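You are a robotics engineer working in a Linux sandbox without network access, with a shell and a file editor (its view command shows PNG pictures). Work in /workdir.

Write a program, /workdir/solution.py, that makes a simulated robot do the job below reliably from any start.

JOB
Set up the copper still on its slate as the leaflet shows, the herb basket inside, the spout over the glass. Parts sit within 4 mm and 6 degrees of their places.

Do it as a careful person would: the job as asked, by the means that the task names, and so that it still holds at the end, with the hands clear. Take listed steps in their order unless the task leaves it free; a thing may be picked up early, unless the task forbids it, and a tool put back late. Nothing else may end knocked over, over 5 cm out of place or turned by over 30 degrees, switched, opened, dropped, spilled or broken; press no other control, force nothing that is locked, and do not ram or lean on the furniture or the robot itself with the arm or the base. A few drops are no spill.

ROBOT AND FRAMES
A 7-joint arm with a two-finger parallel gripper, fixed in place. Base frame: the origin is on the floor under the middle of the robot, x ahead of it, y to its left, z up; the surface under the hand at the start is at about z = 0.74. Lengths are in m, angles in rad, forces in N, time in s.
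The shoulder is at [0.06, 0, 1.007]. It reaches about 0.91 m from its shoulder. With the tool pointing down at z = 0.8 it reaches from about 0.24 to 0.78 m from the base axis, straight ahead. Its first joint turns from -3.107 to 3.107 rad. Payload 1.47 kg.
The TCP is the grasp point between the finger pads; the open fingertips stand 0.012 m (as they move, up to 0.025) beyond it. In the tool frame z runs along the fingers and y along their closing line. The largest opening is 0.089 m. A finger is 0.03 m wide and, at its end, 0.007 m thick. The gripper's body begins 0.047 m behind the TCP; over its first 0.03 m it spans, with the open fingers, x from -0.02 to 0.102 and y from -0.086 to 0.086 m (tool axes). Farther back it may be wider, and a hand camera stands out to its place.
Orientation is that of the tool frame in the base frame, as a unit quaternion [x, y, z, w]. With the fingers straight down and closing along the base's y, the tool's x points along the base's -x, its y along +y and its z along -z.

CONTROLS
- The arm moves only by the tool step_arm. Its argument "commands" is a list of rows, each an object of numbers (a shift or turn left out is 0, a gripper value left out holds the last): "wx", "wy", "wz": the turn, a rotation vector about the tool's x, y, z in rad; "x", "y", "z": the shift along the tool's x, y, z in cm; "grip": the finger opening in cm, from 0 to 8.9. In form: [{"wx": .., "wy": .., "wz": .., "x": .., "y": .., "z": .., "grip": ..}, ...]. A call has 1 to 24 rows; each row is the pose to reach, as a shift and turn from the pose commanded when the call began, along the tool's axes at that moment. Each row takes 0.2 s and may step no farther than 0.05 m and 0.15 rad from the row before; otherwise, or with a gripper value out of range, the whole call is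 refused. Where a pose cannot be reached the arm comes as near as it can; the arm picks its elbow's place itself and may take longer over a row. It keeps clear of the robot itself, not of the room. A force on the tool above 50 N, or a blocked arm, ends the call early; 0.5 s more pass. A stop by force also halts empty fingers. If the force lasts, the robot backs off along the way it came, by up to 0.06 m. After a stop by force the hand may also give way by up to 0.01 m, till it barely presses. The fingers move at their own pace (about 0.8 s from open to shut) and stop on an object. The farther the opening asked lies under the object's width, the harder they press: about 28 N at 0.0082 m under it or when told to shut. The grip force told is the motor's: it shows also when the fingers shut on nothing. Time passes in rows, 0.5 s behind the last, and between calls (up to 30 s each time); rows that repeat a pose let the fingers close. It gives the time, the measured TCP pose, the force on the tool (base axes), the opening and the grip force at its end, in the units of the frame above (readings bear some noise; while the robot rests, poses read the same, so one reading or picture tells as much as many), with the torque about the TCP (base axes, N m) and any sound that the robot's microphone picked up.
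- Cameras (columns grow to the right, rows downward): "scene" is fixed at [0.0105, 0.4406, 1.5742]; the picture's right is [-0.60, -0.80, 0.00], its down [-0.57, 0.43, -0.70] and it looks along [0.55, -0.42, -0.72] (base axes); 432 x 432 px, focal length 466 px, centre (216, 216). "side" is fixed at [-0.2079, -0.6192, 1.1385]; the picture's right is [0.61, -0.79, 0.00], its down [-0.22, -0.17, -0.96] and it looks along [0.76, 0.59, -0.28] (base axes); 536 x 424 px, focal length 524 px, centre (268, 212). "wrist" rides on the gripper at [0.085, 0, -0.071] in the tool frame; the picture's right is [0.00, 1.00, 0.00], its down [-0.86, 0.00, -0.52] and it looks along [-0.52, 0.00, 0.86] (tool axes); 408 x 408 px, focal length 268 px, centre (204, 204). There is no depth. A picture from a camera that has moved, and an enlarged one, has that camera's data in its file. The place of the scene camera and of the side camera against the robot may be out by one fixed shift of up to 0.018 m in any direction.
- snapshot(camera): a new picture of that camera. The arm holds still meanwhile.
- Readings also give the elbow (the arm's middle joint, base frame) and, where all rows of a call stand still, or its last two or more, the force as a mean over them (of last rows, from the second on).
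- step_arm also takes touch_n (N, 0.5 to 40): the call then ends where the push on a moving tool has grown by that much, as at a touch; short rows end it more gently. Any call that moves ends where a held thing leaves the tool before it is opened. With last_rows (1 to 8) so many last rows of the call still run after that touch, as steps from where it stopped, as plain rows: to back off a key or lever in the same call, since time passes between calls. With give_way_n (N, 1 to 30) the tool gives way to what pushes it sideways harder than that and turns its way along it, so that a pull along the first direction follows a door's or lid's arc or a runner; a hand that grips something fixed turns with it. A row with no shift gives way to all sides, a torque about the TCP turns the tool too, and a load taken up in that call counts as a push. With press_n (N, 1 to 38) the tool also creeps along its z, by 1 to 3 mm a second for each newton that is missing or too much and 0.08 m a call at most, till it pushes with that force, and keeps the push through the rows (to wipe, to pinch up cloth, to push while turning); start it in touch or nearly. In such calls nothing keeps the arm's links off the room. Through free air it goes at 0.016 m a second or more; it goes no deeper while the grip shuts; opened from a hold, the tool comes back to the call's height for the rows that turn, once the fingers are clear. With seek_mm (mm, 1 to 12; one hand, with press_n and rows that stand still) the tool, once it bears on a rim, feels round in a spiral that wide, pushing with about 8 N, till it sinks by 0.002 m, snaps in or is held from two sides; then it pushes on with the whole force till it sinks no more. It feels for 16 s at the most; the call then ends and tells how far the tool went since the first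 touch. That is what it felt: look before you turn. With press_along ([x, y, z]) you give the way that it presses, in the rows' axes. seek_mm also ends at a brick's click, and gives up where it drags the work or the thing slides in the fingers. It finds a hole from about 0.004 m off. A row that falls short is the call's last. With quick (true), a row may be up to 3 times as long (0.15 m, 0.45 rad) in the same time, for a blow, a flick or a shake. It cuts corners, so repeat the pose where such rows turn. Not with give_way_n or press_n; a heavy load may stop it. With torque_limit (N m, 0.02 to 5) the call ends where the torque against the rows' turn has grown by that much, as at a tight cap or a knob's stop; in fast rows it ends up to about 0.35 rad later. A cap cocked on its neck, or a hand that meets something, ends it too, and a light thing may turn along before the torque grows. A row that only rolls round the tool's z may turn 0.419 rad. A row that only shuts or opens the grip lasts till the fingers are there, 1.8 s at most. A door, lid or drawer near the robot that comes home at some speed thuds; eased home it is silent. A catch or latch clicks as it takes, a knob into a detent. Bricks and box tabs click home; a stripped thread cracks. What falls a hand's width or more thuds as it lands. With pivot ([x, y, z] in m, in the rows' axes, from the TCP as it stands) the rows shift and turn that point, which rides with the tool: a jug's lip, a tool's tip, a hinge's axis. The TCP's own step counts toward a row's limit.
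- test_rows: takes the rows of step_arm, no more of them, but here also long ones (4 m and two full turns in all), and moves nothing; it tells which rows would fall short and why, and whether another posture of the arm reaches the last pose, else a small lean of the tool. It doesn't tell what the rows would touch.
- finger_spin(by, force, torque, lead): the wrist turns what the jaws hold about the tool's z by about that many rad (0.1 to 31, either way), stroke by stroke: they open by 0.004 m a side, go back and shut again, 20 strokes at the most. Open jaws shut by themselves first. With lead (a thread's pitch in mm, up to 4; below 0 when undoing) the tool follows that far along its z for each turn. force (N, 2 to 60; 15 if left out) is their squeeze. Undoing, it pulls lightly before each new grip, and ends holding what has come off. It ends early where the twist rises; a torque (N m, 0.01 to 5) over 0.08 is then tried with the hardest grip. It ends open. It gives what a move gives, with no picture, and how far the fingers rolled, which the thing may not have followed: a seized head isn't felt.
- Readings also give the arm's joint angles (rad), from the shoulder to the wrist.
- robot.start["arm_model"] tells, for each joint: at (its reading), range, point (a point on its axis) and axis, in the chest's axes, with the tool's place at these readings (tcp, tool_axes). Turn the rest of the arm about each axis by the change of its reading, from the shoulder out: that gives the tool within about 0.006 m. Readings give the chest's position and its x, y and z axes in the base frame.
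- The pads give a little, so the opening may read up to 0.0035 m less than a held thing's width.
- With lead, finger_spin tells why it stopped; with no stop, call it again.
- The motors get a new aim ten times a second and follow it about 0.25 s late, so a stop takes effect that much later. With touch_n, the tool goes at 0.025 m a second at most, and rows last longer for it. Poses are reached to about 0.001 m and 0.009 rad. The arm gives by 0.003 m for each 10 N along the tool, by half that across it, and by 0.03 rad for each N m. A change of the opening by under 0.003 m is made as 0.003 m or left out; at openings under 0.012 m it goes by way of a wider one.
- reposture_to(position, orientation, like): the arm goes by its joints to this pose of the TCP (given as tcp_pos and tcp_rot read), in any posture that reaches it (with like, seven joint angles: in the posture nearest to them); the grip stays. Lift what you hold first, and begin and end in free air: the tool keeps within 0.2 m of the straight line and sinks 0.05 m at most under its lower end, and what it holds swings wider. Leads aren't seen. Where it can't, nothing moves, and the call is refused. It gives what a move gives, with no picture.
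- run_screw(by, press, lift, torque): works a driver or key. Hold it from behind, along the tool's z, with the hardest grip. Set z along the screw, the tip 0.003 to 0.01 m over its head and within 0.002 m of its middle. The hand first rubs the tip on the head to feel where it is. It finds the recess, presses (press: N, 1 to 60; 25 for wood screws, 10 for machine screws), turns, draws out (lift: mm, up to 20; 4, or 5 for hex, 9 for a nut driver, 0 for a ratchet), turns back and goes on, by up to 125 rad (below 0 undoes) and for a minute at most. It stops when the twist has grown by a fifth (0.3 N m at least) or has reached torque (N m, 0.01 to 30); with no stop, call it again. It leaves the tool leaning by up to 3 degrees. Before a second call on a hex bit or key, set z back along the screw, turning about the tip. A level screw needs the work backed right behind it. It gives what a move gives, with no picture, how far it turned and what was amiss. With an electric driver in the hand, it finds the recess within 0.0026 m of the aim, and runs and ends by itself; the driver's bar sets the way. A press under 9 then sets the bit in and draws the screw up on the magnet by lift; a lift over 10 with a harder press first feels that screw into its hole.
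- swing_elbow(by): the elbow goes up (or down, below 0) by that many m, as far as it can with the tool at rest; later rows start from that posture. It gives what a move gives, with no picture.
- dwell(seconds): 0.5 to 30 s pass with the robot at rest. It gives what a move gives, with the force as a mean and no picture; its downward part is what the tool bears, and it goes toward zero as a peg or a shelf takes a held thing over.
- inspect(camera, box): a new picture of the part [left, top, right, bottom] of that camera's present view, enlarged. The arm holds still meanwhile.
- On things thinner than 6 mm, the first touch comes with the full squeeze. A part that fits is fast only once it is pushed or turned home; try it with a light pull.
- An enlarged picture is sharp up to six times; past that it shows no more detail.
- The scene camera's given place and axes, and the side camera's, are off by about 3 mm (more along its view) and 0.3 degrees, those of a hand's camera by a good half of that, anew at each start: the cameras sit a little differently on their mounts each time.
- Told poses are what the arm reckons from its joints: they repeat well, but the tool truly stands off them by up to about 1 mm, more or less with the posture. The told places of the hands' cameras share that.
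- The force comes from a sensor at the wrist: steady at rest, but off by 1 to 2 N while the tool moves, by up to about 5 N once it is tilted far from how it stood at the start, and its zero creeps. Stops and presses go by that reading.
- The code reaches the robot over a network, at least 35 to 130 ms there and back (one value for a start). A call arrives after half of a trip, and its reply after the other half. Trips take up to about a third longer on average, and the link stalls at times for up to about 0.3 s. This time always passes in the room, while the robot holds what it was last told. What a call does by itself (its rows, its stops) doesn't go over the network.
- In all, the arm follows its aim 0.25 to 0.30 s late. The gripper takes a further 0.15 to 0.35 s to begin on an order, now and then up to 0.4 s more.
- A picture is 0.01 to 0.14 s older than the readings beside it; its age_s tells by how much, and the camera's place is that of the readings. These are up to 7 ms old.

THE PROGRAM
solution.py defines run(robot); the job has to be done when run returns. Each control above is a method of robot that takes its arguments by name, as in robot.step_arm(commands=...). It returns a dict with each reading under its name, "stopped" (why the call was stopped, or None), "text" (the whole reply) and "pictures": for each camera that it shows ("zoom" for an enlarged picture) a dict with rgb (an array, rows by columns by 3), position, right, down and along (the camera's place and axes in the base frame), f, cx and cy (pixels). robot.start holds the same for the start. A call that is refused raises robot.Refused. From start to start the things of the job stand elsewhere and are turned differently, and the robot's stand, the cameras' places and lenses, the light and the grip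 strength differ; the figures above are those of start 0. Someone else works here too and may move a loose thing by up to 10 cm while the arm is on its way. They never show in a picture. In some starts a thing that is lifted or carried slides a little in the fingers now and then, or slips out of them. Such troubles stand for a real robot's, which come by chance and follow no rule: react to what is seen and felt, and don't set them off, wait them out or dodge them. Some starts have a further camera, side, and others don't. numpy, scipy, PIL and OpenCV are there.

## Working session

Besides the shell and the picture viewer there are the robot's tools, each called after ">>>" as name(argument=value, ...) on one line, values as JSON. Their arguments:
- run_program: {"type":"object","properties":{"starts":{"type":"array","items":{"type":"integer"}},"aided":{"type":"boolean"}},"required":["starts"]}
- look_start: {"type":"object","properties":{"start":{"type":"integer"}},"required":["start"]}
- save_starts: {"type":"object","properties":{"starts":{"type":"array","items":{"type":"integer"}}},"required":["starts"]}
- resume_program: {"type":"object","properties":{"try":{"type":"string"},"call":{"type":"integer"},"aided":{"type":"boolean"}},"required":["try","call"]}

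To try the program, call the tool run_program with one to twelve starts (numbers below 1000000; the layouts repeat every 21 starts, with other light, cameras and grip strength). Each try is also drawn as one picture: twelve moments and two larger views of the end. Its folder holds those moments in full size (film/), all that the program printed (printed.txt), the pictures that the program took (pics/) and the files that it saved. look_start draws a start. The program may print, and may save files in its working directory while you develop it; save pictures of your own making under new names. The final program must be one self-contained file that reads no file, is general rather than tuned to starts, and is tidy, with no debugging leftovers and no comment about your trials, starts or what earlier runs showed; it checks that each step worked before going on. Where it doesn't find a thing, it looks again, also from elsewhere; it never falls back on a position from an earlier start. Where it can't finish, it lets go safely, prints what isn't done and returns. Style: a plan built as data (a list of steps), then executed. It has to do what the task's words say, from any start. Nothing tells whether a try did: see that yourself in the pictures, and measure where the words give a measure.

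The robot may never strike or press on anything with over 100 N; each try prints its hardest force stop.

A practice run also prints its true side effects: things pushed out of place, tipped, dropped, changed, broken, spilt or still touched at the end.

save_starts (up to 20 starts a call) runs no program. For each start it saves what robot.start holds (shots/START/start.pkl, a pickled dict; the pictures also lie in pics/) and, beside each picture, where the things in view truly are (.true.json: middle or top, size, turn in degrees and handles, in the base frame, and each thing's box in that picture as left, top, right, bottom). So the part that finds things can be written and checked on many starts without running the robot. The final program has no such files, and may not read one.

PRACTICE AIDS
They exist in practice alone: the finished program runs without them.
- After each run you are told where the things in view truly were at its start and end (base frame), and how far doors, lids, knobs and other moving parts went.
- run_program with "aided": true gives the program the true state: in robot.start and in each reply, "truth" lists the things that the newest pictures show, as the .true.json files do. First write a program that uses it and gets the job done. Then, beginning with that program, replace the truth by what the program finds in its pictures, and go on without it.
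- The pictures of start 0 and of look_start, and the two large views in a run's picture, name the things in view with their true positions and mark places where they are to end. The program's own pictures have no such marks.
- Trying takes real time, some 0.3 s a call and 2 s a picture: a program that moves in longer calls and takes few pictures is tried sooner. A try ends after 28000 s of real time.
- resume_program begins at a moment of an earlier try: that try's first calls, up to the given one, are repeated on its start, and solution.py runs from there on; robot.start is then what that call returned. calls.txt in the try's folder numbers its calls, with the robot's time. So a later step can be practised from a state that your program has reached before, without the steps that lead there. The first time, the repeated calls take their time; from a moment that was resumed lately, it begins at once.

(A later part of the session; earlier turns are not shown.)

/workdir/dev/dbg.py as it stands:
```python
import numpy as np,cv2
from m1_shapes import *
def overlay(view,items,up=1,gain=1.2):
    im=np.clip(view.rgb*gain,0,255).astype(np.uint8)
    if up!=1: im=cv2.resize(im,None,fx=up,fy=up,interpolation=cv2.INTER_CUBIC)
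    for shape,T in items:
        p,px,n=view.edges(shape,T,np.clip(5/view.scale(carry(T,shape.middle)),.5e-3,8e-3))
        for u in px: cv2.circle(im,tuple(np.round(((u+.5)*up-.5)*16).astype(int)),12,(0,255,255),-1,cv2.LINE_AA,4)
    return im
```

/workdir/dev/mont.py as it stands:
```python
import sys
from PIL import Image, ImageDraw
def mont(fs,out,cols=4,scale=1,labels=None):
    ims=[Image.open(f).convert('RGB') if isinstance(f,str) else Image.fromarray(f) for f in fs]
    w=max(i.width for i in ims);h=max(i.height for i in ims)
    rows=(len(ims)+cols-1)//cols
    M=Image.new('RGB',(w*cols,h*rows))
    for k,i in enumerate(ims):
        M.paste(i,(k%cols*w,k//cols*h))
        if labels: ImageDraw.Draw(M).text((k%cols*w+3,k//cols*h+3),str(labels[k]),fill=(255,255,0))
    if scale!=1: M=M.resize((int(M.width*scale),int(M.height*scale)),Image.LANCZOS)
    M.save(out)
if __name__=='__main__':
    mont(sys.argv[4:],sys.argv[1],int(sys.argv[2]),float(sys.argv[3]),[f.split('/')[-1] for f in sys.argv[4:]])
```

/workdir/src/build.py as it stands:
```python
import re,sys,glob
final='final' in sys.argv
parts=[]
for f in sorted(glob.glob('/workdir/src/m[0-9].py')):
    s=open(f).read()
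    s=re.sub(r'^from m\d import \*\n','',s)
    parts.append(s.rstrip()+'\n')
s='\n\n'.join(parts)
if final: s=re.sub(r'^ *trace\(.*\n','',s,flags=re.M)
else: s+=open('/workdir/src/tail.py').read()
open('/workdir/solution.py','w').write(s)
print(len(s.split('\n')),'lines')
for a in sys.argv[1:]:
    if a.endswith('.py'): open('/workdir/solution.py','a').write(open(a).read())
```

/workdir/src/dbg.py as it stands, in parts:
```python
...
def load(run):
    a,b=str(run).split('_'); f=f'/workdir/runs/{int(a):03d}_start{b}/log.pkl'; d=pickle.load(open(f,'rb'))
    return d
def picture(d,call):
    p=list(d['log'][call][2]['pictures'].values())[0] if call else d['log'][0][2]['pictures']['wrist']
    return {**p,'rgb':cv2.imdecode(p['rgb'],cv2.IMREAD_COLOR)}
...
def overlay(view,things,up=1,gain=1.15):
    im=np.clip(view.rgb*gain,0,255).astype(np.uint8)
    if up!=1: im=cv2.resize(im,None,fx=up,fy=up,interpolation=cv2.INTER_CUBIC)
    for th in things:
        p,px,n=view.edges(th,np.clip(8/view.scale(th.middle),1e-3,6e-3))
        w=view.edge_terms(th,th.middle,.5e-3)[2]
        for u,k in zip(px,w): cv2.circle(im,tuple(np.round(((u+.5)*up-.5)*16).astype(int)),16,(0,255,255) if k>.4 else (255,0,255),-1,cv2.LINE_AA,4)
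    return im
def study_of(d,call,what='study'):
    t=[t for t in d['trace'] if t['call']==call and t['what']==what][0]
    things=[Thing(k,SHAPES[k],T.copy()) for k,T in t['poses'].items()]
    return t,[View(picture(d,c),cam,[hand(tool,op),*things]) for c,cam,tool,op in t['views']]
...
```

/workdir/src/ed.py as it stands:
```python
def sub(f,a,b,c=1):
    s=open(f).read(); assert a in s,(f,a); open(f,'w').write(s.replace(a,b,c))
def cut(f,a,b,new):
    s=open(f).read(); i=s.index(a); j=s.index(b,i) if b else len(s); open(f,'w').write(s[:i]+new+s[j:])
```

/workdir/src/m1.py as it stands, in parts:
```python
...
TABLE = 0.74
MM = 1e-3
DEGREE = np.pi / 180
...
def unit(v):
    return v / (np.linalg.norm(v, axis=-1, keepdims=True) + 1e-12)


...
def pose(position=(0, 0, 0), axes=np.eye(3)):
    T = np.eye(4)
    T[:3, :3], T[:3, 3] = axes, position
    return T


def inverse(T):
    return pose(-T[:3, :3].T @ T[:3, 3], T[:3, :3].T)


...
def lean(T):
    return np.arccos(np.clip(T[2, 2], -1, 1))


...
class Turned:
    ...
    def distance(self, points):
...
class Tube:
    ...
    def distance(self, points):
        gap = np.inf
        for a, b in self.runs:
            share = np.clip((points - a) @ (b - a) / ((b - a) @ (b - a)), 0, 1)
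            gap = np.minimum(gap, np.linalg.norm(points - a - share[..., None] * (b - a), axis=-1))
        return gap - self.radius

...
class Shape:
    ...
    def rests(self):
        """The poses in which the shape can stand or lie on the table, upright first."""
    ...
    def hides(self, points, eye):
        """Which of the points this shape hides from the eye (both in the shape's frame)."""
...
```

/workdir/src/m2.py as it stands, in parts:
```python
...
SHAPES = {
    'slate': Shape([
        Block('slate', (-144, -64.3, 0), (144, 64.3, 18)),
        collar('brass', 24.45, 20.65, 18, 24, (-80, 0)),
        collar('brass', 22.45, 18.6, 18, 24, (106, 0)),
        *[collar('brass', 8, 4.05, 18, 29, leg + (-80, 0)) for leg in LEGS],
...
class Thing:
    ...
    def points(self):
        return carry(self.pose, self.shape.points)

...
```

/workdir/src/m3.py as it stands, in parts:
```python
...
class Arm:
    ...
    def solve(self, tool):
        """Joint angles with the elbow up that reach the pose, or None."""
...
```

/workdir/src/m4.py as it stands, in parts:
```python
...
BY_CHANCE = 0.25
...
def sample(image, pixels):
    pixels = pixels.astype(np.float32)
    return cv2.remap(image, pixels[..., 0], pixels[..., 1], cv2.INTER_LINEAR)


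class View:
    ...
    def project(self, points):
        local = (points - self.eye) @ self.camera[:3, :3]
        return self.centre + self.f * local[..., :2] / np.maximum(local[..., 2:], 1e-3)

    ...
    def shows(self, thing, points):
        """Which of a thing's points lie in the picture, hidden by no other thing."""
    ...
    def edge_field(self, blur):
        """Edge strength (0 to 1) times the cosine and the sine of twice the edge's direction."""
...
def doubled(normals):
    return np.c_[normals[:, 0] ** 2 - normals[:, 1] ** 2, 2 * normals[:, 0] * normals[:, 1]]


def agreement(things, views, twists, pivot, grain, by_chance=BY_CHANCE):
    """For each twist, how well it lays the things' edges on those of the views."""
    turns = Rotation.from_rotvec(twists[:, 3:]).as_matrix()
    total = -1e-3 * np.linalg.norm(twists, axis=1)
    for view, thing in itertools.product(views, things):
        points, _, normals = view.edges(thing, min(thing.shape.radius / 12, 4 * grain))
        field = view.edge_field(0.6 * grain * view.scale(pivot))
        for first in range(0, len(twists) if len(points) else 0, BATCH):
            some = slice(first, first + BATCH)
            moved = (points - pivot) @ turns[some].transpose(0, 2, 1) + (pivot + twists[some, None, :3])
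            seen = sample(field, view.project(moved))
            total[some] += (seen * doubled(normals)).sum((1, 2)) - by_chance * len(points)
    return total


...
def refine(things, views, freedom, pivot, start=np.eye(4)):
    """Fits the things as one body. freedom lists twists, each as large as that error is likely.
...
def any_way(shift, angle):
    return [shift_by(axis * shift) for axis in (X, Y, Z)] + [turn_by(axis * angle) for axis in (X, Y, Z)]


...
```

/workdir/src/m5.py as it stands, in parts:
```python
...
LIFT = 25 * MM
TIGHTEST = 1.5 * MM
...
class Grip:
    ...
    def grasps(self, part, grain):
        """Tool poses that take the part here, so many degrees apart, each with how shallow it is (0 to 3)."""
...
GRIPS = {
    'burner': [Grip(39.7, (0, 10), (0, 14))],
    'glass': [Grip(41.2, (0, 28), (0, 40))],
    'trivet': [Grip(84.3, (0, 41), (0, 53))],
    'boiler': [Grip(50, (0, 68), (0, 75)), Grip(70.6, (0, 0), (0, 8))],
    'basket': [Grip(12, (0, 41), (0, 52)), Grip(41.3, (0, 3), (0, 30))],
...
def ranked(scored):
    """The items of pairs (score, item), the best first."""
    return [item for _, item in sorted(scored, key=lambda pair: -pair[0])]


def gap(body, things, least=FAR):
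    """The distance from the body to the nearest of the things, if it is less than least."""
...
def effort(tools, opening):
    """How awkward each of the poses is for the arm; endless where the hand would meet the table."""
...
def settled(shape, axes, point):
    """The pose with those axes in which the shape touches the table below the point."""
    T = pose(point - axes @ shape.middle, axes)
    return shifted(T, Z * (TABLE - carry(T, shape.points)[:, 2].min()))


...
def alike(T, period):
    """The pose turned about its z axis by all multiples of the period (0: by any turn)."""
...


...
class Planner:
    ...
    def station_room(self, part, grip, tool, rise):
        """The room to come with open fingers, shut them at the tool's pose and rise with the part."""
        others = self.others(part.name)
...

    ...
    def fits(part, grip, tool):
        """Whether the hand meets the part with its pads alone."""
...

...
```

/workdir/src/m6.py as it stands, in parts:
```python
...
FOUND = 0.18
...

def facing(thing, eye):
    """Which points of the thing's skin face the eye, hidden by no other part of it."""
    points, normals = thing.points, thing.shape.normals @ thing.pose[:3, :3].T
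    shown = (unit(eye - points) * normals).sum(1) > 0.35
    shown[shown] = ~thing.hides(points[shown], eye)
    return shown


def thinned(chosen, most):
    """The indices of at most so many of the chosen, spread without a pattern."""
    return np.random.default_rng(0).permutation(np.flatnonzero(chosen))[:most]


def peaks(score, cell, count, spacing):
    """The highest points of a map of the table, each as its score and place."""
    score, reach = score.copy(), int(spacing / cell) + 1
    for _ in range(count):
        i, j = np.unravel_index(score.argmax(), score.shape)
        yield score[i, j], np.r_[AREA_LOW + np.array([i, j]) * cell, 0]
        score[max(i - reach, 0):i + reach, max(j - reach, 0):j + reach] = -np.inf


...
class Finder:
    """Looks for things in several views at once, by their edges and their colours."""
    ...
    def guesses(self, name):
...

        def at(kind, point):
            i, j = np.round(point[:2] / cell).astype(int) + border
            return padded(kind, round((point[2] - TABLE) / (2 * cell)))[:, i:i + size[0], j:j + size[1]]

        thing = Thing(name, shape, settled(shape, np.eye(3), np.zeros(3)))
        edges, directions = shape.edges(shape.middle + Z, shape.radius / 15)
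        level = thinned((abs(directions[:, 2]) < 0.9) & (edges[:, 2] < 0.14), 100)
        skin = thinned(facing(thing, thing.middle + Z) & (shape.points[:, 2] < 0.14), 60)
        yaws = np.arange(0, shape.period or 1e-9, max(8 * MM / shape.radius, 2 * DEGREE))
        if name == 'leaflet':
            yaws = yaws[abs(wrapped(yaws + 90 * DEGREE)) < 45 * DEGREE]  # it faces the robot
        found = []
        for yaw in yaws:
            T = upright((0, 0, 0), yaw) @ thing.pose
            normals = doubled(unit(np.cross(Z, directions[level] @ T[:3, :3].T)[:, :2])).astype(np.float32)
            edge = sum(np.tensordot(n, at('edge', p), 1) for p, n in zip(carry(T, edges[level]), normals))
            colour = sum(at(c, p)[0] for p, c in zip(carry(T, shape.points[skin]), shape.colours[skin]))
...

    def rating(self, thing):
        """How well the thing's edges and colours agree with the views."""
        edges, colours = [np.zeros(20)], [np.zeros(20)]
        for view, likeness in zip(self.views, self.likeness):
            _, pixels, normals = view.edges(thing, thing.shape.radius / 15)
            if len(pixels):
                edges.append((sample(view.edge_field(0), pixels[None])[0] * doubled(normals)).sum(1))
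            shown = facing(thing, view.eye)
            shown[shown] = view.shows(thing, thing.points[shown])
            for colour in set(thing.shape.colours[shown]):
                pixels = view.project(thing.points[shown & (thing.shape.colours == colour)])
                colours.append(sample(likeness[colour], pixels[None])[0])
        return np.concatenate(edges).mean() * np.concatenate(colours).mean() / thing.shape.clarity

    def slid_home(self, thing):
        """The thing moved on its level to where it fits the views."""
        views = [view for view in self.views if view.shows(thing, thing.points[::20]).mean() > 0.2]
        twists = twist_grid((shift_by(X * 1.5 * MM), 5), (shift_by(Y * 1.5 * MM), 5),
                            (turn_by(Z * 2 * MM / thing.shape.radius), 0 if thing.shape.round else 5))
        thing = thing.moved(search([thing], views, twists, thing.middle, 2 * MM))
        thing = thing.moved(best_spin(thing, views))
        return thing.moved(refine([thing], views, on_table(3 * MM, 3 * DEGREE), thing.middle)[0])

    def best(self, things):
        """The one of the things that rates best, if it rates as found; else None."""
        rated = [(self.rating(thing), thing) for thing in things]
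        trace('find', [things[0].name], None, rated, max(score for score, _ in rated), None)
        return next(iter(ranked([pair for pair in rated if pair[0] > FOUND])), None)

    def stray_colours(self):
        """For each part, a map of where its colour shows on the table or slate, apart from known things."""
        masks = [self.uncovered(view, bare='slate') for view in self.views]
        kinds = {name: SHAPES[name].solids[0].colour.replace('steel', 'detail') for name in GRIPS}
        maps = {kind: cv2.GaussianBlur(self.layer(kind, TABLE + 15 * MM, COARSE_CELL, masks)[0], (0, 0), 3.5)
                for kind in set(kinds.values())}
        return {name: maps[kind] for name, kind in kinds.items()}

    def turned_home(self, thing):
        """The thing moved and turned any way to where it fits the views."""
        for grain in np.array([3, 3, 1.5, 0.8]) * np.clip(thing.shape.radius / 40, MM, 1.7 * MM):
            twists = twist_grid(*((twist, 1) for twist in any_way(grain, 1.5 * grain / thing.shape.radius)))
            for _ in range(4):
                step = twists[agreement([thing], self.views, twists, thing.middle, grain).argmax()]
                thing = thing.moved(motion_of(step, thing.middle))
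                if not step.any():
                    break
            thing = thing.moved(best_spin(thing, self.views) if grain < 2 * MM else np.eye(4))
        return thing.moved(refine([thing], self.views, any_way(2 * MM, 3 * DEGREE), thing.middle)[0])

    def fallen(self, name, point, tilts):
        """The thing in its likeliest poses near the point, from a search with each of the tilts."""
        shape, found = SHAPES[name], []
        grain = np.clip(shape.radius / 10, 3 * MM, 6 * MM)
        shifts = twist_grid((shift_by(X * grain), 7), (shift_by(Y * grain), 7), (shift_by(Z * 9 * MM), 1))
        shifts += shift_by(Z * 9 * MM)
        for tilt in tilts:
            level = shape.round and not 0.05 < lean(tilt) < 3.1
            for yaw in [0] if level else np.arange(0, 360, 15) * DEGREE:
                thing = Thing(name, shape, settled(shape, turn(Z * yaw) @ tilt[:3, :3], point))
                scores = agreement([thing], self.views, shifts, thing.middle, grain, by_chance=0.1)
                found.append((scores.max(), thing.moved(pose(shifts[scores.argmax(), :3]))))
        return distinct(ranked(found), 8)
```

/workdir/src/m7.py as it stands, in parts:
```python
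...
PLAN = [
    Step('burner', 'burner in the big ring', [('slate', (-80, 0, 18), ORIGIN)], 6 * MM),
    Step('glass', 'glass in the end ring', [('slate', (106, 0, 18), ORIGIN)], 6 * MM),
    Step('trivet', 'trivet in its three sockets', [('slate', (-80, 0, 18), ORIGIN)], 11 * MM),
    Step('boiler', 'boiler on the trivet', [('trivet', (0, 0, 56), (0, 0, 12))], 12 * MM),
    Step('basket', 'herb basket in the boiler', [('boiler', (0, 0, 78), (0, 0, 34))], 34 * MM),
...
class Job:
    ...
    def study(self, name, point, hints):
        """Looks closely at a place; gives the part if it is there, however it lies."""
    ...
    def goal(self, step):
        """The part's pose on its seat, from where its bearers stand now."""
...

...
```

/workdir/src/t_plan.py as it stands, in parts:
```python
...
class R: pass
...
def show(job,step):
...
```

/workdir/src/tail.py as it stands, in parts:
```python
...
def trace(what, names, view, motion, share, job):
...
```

View /workdir/pics/m.png

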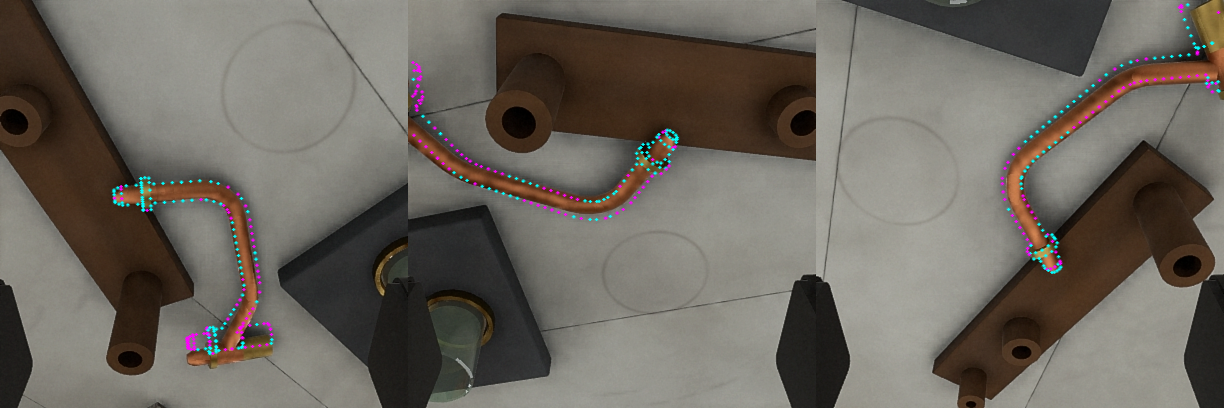

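```bash
cd /workdir/src && cp -r /workdir/src /workdir/src_v12 && cat > t_study.py <<'E'
import sys,time; sys.path.insert(0,'/workdir/src')
from dbg import *
import glob,os
S.trace=lambda *a:None
class J: pass
def cases():
    if os.path.exists('/tmp/cases.pkl'): return pickle.load(open('/tmp/cases.pkl','rb'))
    out=[]
    for f in sorted(glob.glob('/workdir/runs/0[1-9]*/log.pkl')):
        r=f.split('/')[-2]
        if int(r[:3])<12: continue
        r='%d_%s'%(int(r[:3]),r.split('start')[1]); d=load(r); done=set()
        for t in d['trace']:
            if t['what']!='study' or 'truth' not in t: continue
            n=t['names'][0]; off=np.linalg.norm(np.array(t['truth']['centre'])[:2]-t['point'][:2]); key=(n,tuple(t['truth']['centre']),off>.08)
            if key in done and n!='pipe' or (key,round(off*100)) in done: continue
            done|={key,(key,round(off*100))}; out.append((r,t['call'],n,t['truth']['tilt'],off))
    pickle.dump(out,open('/tmp/cases.pkl','wb')); return out
if __name__=='__main__':
  k,m=int(sys.argv[1]),int(sys.argv[2]); only=sys.argv[3:]; last=None
  for r,c,n,tilt,off in cases()[k::m]:
    if only and n not in only: continue
    if r!=last: d=load(r); last=r
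    t,views=study_of(d,c); t0=time.time()
    if not views: continue
    j=J(); j.tone=t['tone']; j.mount=None; j.planner=J(); j.planner.viewpoints=lambda *a:[]; j.views_from=lambda *a:views
    p=t['point']
    if .03<off<.08: p=np.r_[np.array(t['truth']['centre'])[:2]+(p[:2]-t['truth']['centre'][:2])*.03/off,p[2]]
    th=Job.study(j,n,p,[])
    s='NONE'
    if th: s='%3.0f r%.2f s%.2f err %3.0f low %4.1f'%(lean(th.pose)/DEGREE,Finder(views,j.tone).rating(th),refine([th],views,any_way(MM,DEGREE),th.middle)[1],np.linalg.norm((th.points.min(0)+th.points.max(0))[:2]/2-t['truth']['centre'][:2])*1000,(th.points[:,2].min()-TABLE)*1000)
    print('%-6s %3d %-11s off %3.0f true %3s -> %s %.0fs'%(r,c,n,off*1000,tilt,s,time.time()-t0),flush=True)
E
rm -f /tmp/cases.pkl; python -c "
import t_study; print(len(t_study.cases()))"; export OMP_NUM_THREADS=1; (python t_study.py 0 2 > /tmp/b0.txt & python t_study.py 1 2 > /tmp/b1.txt; wait); sort -k3,3 -s /tmp/b0.txt /tmp/b1.txt
```

```text
50
13_11  713 basket      off  23 true  84 ->  84 r0.31 s0.70 err   2 low  0.0 7s
13_10  741 basket      off  25 true   0 ->   0 r0.35 s0.78 err   0 low  0.0 7s
14_12  426 basket      off  27 true   0 ->   0 r0.29 s0.64 err   2 low  0.0 7s
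13_10  668 boiler      off  23 true   0 ->   0 r0.43 s0.72 err   1 low  0.0 9s
14_12  353 boiler      off  25 true   0 ->   0 r0.35 s0.66 err   0 low  0.0 9s
13_10  627 boiler      off  24 true   0 ->   0 r0.43 s0.73 err   0 low  0.0 9s
13_11  640 boiler      off   2 true   0 ->   0 r0.37 s0.76 err   1 low  0.0 9s
12_2    73 burner      off   2 true   0 ->   0 r0.37 s0.63 err   1 low  0.0 5s
12_2   150 burner      off   3 true   0 ->   0 r0.39 s0.73 err   1 low  0.0 5s
13_10   87 burner      off  10 true   0 ->   0 r0.40 s0.67 err   1 low  0.0 5s
13_11   87 burner      off  18 true   0 ->   0 r0.38 s0.70 err   1 low  0.0 5s
12_2   113 burner      off  12 true   0 ->   0 r0.38 s0.72 err   1 low  0.0 5s
14_12   87 burner      off   7 true   0 ->   0 r0.39 s0.70 err   1 low  0.0 5s
14_13   87 burner      off   2 true   0 ->   0 r0.32 s0.48 err   1 low  0.0 5s
13_10  831 dome        off 541 true 122 -> NONE 13s
14_12  497 dome        off  12 true 122 -> 120 r0.22 s0.53 err   7 low  0.0 7s
15_16  274 dome        off   5 true   0 ->   0 r0.47 s0.74 err   0 low  0.0 5s
13_10  838 dome        off   5 true 122 -> 122 r0.31 s0.64 err   9 low  0.0 5s
13_11  808 dome        off   2 true   0 ->   0 r0.47 s0.73 err   0 low  0.0 6s
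15_16  237 dome        off  14 true   0 ->   0 r0.49 s0.77 err   0 low  0.0 6s
14_12  162 glass       off   7 true  85 ->  86 r0.21 s0.58 err   2 low  0.0 5s
14_13  160 glass       off  22 true  85 ->  85 r0.21 s0.53 err   2 low  0.0 5s
15_15  111 glass       off   6 true   0 ->   0 r0.45 s0.89 err   1 low  0.0 5s
13_10  159 glass       off  12 true  85 ->  86 r0.21 s0.53 err   2 low  0.0 5s
13_11  159 glass       off   9 true  85 ->  87 r0.21 s0.58 err   0 low  0.0 6s
15_14  419 pipe        off  55 true 110 -> NONE 101s
15_15  390 pipe        off  53 true 112 -> NONE 95s
15_14  459 pipe        off  47 true 110 -> NONE 105s
15_16  512 pipe        off  56 true 104 -> 103 r0.36 s0.77 err   1 low  0.0 17s
13_11  885 pot         off  31 true  78 ->  78 r0.41 s0.61 err   6 low  0.0 19s
15_14  275 pot         off 219 true  90 -> NONE 46s
15_16  411 pot         off  20 true  90 ->  90 r0.44 s0.70 err   7 low  0.0 11s
15_14  285 pot         off  20 true  90 ->  90 r0.41 s0.69 err  12 low  0.0 15s
15_15  313 pot         off  38 true   0 ->   0 r0.31 s0.68 err   2 low  0.0 15s
15_16  349 pot         off  24 true  90 ->  90 r0.42 s0.71 err  19 low  0.0 14s
12_7   417 thermometer off   1 true  57 ->  57 r0.37 s0.67 err   7 low  0.0 11s
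12_7   643 thermometer off   0 true  57 ->  57 r0.41 s0.70 err   8 low  0.0 11s
12_7   866 thermometer off   0 true  57 ->  57 r0.38 s0.61 err   5 low  0.0 12s
12_7   342 thermometer off   8 true  57 ->  56 r0.42 s0.70 err   4 low  0.0 11s
12_7   493 thermometer off   1 true  57 ->  57 r0.40 s0.66 err   7 low  0.0 11s
12_7   792 thermometer off   1 true  57 ->  57 r0.38 s0.63 err   5 low  0.0 12s
12_7   941 thermometer off   1 true  57 ->  57 r0.41 s0.68 err   7 low  0.0 11s
13_10  537 trivet      off  34 true  67 ->  67 r0.41 s0.70 err   8 low  0.0 14s
13_11  547 trivet      off  41 true  68 ->  68 r0.41 s0.73 err   1 low  0.0 14s
14_13  304 trivet      off  40 true 180 -> 180 r0.28 s0.62 err   6 low  0.0 15s
14_13  390 trivet      off  33 true 180 -> 180 r0.33 s0.82 err   4 low  0.0 15s
14_12  257 trivet      off  30 true  67 ->  67 r0.38 s0.78 err   9 low  0.0 15s
14_13  258 trivet      off  39 true 180 -> 180 r0.37 s0.79 err   3 low  0.0 16s
14_13  347 trivet      off  39 true 180 -> 180 r0.31 s0.76 err   6 low  0.0 15s
14_13  437 trivet      off  31 true 180 -> 180 r0.31 s0.76 err   2 low  0.0 14s
```

```bash
cd /workdir/src && cat > /tmp/e3.py <<'E'
import sys; sys.path.insert(0,'/workdir/src')
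from ed import *
sub('m4.py','''def agreement(things''','''def displaced(points, twists, pivot):
    """The points as each of the twists moves them."""
    turns = Rotation.from_rotvec(twists[:, 3:]).as_matrix()
    return (points - pivot) @ turns.transpose(0, 2, 1) + (pivot + twists[:, None, :3])


def agreement(things''')
sub('m4.py','''    turns = Rotation.from_rotvec(twists[:, 3:]).as_matrix()
    total = -1e-3''','''    total = -1e-3''')
sub('m4.py','''            moved = (points - pivot) @ turns[some].transpose(0, 2, 1) + (pivot + twists[some, None, :3])
            seen = sample(field, view.project(moved))
''','''            seen = sample(field, view.project(displaced(points, twists[some], pivot)))
''')
cut('m6.py','def facing(','def peaks','''def thinned(chosen, most):
    """The indices of at most so many of the chosen, spread without a pattern."""
    return np.random.default_rng(0).permutation(np.flatnonzero(chosen))[:most]


def facing(thing, eye, most):
    """The indices of at most so many points of the thing's skin that face the eye and that it does not hide."""
    points, normals = thing.points, thing.shape.normals @ thing.pose[:3, :3].T
    some = thinned((unit(eye - points) * normals).sum(1) > 0.35, most)
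    return some[~thing.hides(points[some], eye)]


''')
sub('m6.py','''        skin = thinned(facing(thing, thing.middle + Z) & (shape.points[:, 2] < 0.14), 60)
''','''        skin = facing(thing, thing.middle + Z, 1000)
        skin = skin[shape.points[skin, 2] < 0.14][:60]
''')
cut('m6.py','    def rating(','    def slid_home','''    def patches(self, thing, most):
        """For each view and colour: the view, the colour's map and the thing's points that should show so."""
        for view, likeness in zip(self.views, self.likeness):
            some = facing(thing, view.eye, most)
            points, colours = thing.points[some], thing.shape.colours[some]
            shown = view.shows(thing, points)
            for colour in sorted(set(colours[shown])):
                yield view, likeness[colour], points[shown & (colours == colour)]

    def match(self, thing, twists, grain, by_chance=BY_CHANCE):
        """For each twist, how well it lays the thing's edges and colours on those of the views."""
        total = agreement([thing], self.views, twists, thing.middle, grain, by_chance)
        for view, likeness, points in self.patches(thing, 80):
            total += sample(likeness, view.project(displaced(points, twists, thing.middle))).sum(1)
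        return total

    def rating(self, thing):
        """How well the thing's edges and colours agree with the views."""
        edges, colours = [np.zeros(20)], [np.zeros(20)]
        for view in self.views:
            _, pixels, normals = view.edges(thing, thing.shape.radius / 15)
            if len(pixels):
                edges.append((sample(view.edge_field(0), pixels[None])[0] * doubled(normals)).sum(1))
        colours += [sample(likeness, view.project(points)[None])[0]
                    for view, likeness, points in self.patches(thing, 2000)]
        return np.concatenate(edges).mean() * np.concatenate(colours).mean() / thing.shape.clarity

''')
sub('m6.py','twists[agreement([thing], self.views, twists, thing.middle, grain).argmax()]','twists[self.match(thing, twists, grain).argmax()]')
sub('m6.py','agreement([thing], self.views, shifts, thing.middle, grain, by_chance=0.1)','self.match(thing, shifts, grain, by_chance=0.1)')
E
python /tmp/e3.py; python build.py; export OMP_NUM_THREADS=1; cat /tmp/b0.txt /tmp/b1.txt > /tmp/bold.txt; (python t_study.py 0 2 > /tmp/b0.txt & python t_study.py 1 2 > /tmp/b1.txt; wait); cat > /tmp/cmp.py <<'E'
import re
o={l[:10]:l for l in open('/tmp/bold.txt')}
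for l in sorted(list(open('/tmp/b0.txt'))+list(open('/tmp/b1.txt')),key=lambda l:l.split()[2]):
    a=o[l[:10]].split('->')[1].split(); b=l.split('->')[1].split()
    if 'pipe' in l or len(a)!=len(b) or len(a)>2 and (abs(int(a[0])-int(b[0]))>1 or abs(float(a[2][1:])-float(b[2][1:]))>.04): print(l.rstrip(),'  WAS',*a)
E
python /tmp/cmp.py
```

```text
1774 lines
15_14  419 pipe        off  55 true 110 -> 111 r0.32 s0.72 err   5 low  0.0 24s   WAS NONE 101s
15_15  390 pipe        off  53 true 112 -> 112 r0.34 s0.66 err   1 low  0.0 27s   WAS NONE 95s
15_14  459 pipe        off  47 true 110 -> 110 r0.31 s0.70 err   5 low  0.0 28s   WAS NONE 105s
15_16  512 pipe        off  56 true 104 -> 103 r0.36 s0.78 err   1 low  0.0 26s   WAS 103 r0.36 s0.77 err 1 low 0.0 17s
15_14  275 pot         off 219 true  90 -> 175 r0.30 s0.52 err 221 low -23.5 25s   WAS NONE 46s
```

```bash
cd /workdir/src && cat > /tmp/q4.py <<'E'
import sys; sys.path.insert(0,'/workdir/src')
from t_study import *
d=load('15_14'); t,views=study_of(d,275)
j=J(); j.tone=t['tone']; j.mount=None; j.planner=J(); j.planner.viewpoints=lambda *a:[]; j.views_from=lambda *a:views
th=Job.study(j,'pot',t['point'],[])
print({s.name:round(gap(th,[s])*1000) for s in views[0].screens})
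mont([overlay(v,[th]) for v in views],'/workdir/pics/m.png',3,.8,['']*3)
E
python /tmp/q4.py
```

```text
{'hand': 50, 'slate': -6, 'leaflet': 50, 'holder': 50, 'pipe': 50, 'boiler': 44, 'dome': 50, 'trivet': 47, 'basket': 50, 'burner': 50, 'glass': 5, 'thermometer': 50}
```

View /workdir/pics/m.png

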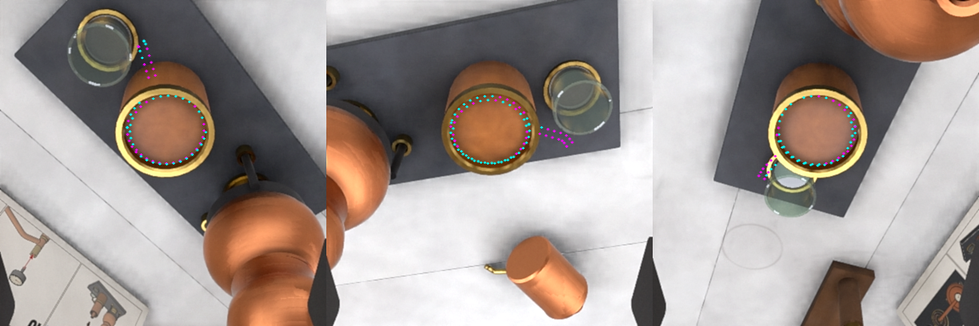

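```bash
cd /workdir/src && cat > /tmp/e4.py <<'E'
import sys; sys.path.insert(0,'/workdir/src')
from ed import *
cut('m6.py','    def best(','    def stray_colours','''    def buried(self, thing):
        """Whether the thing would reach into the table or into known things."""
        points = thing.points
        clear = [points[:, 2] - TABLE] + [known.distance(points) for known in self.views[0].screens]
        return (np.min(clear, axis=0) < -3 * MM).mean() > 0.05

    def best(self, things):
        """The one of the things that rates best, if it rates as found; else None."""
        rated = [(0 if self.buried(thing) else self.rating(thing), thing) for thing in things]
        trace('find', [things[0].name], None, rated, max(score for score, _ in rated), None)
        return next(iter(ranked([pair for pair in rated if pair[0] > FOUND])), None)

''')
E
python /tmp/e4.py; python build.py; cat > t_case.py <<'E'
from t_plan import *
import dbg, t_study
def case(r,call):
    d=dbg.load(r); t,views=dbg.study_of(d,call); n=t['names'][0]
    R_=R(); R_.start=dict(d['log'][0][2]); R_.start['pictures']={'wrist':dbg.picture(d,0)}; job=Job(R_)
    job.things.update({k:Thing(k,SHAPES[k],T) for k,T in t['poses'].items()})
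    J=t_study.J; j=J(); j.tone=t['tone']; j.mount=None; j.planner=J(); j.planner.viewpoints=lambda *a:[]; j.views_from=lambda *a:views
    p=t['point']; c=np.array(t['truth']['centre'])[:2]; off=np.linalg.norm(p[:2]-c)
    if off>.03: p=np.r_[c+(p[:2]-c)*.03/off,p[2]]
    job.things[n]=Job.study(j,n,p,[])
    return job,next(s for s in PLAN if s.part==n)
S.trace=lambda *a:None
if __name__=='__main__':
    job,step=case(sys.argv[1],int(sys.argv[2])); p=job.things[step.part]
    print(p.middle,p.pose[:3,2],{k:round(gap(p,[v])*1000) for k,v in job.things.items() if v is not p and gap(p,[v])<.05})
    for grip in GRIPS[p.name]:
        c=dict(all=0,table=0,fits=0,ik=0,room=0)
        for tool,sh in grip.grasps(p,15):
            c['all']+=1
            if effort(tool[None],grip.opening)[0]<np.inf:
                c['table']+=1
                if job.arm.solve(tool) is not None:
                    c['ik']+=1
                    if job.planner.fits(p,grip,tool):
                        c['fits']+=1; c['room']+=job.planner.station_room(p,grip,tool,LIFT)>TIGHTEST
        print(grip.width,c)
    for _ in range(4):
        g=show(job,step)
        if g is None or np.allclose(g,job.goal(step)): break
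        p.pose=g
        if lean(g)>1:
            r=min(p.shape.rests(),key=lambda T:-T[2,:3]@g[2,:3]); r=max(alike(inverse(pose(axes=r[:3,:3])),0),key=lambda T:np.trace(T[:3,:3]@g[:3,:3])); p.pose=settled(p.shape,r[:3,:3].T,p.middle)
E
export OMP_NUM_THREADS=1; (python t_case.py 15_14 419 > /tmp/c0.txt & python t_case.py 15_15 390 > /tmp/c1.txt; wait; python t_case.py 15_16 512 >/tmp/c2.txt); cat /tmp/c[012].txt
```

```text
1780 lines
[ 0.69 -0.27  0.76] [ 0.87  0.33 -0.35] {'slate': 44, 'leaflet': 14, 'holder': 1}
0.01 {'all': 640, 'table': 6, 'fits': 4, 'ik': 6, 'room': 0}
0.014 {'all': 640, 'table': 114, 'fits': 0, 'ik': 99, 'room': 0}
pipe         111->111 w14 park [-17.51   0.65   0.78  50.7  -32.51   4.45] [ -47.85    0.55    0.78 -118.96  -32.51    4.45] 1.5 2.6  21.9s
pipe          95->  0 w14 hold [-49.09   0.51   0.77  46.64   0.   -60.  ] [-27.43   0.66   0.85 -94.3   -0.    34.98] 2.2 15.0  0.4s
pipe           0->  0 w10 seat [-25.8    0.71   0.84  -3.47  -0.   -15.  ] [ -2.74   0.49   0.98 -88.01   0.   -15.  ] 15.0 15.0  0.3s
[ 0.76 -0.24  0.76] [ 0.91  0.18 -0.38] {'leaflet': 6, 'holder': 1}
0.01 {'all': 640, 'table': 12, 'fits': 0, 'ik': 0, 'room': 0}
0.014 {'all': 616, 'table': 149, 'fits': 0, 'ik': 84, 'room': 0}
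pipe         112 NONE [ 0.76 -0.24  0.76] 22.3s
[ 0.65 -0.08  0.75] [-0.71  0.67 -0.23] {'slate': 13, 'holder': 0}
0.01 {'all': 640, 'table': 4, 'fits': 2, 'ik': 4, 'room': 0}
0.014 {'all': 640, 'table': 82, 'fits': 3, 'ik': 60, 'room': 0}
pipe         103 NONE [ 0.65 -0.08  0.75] 40.9s
```

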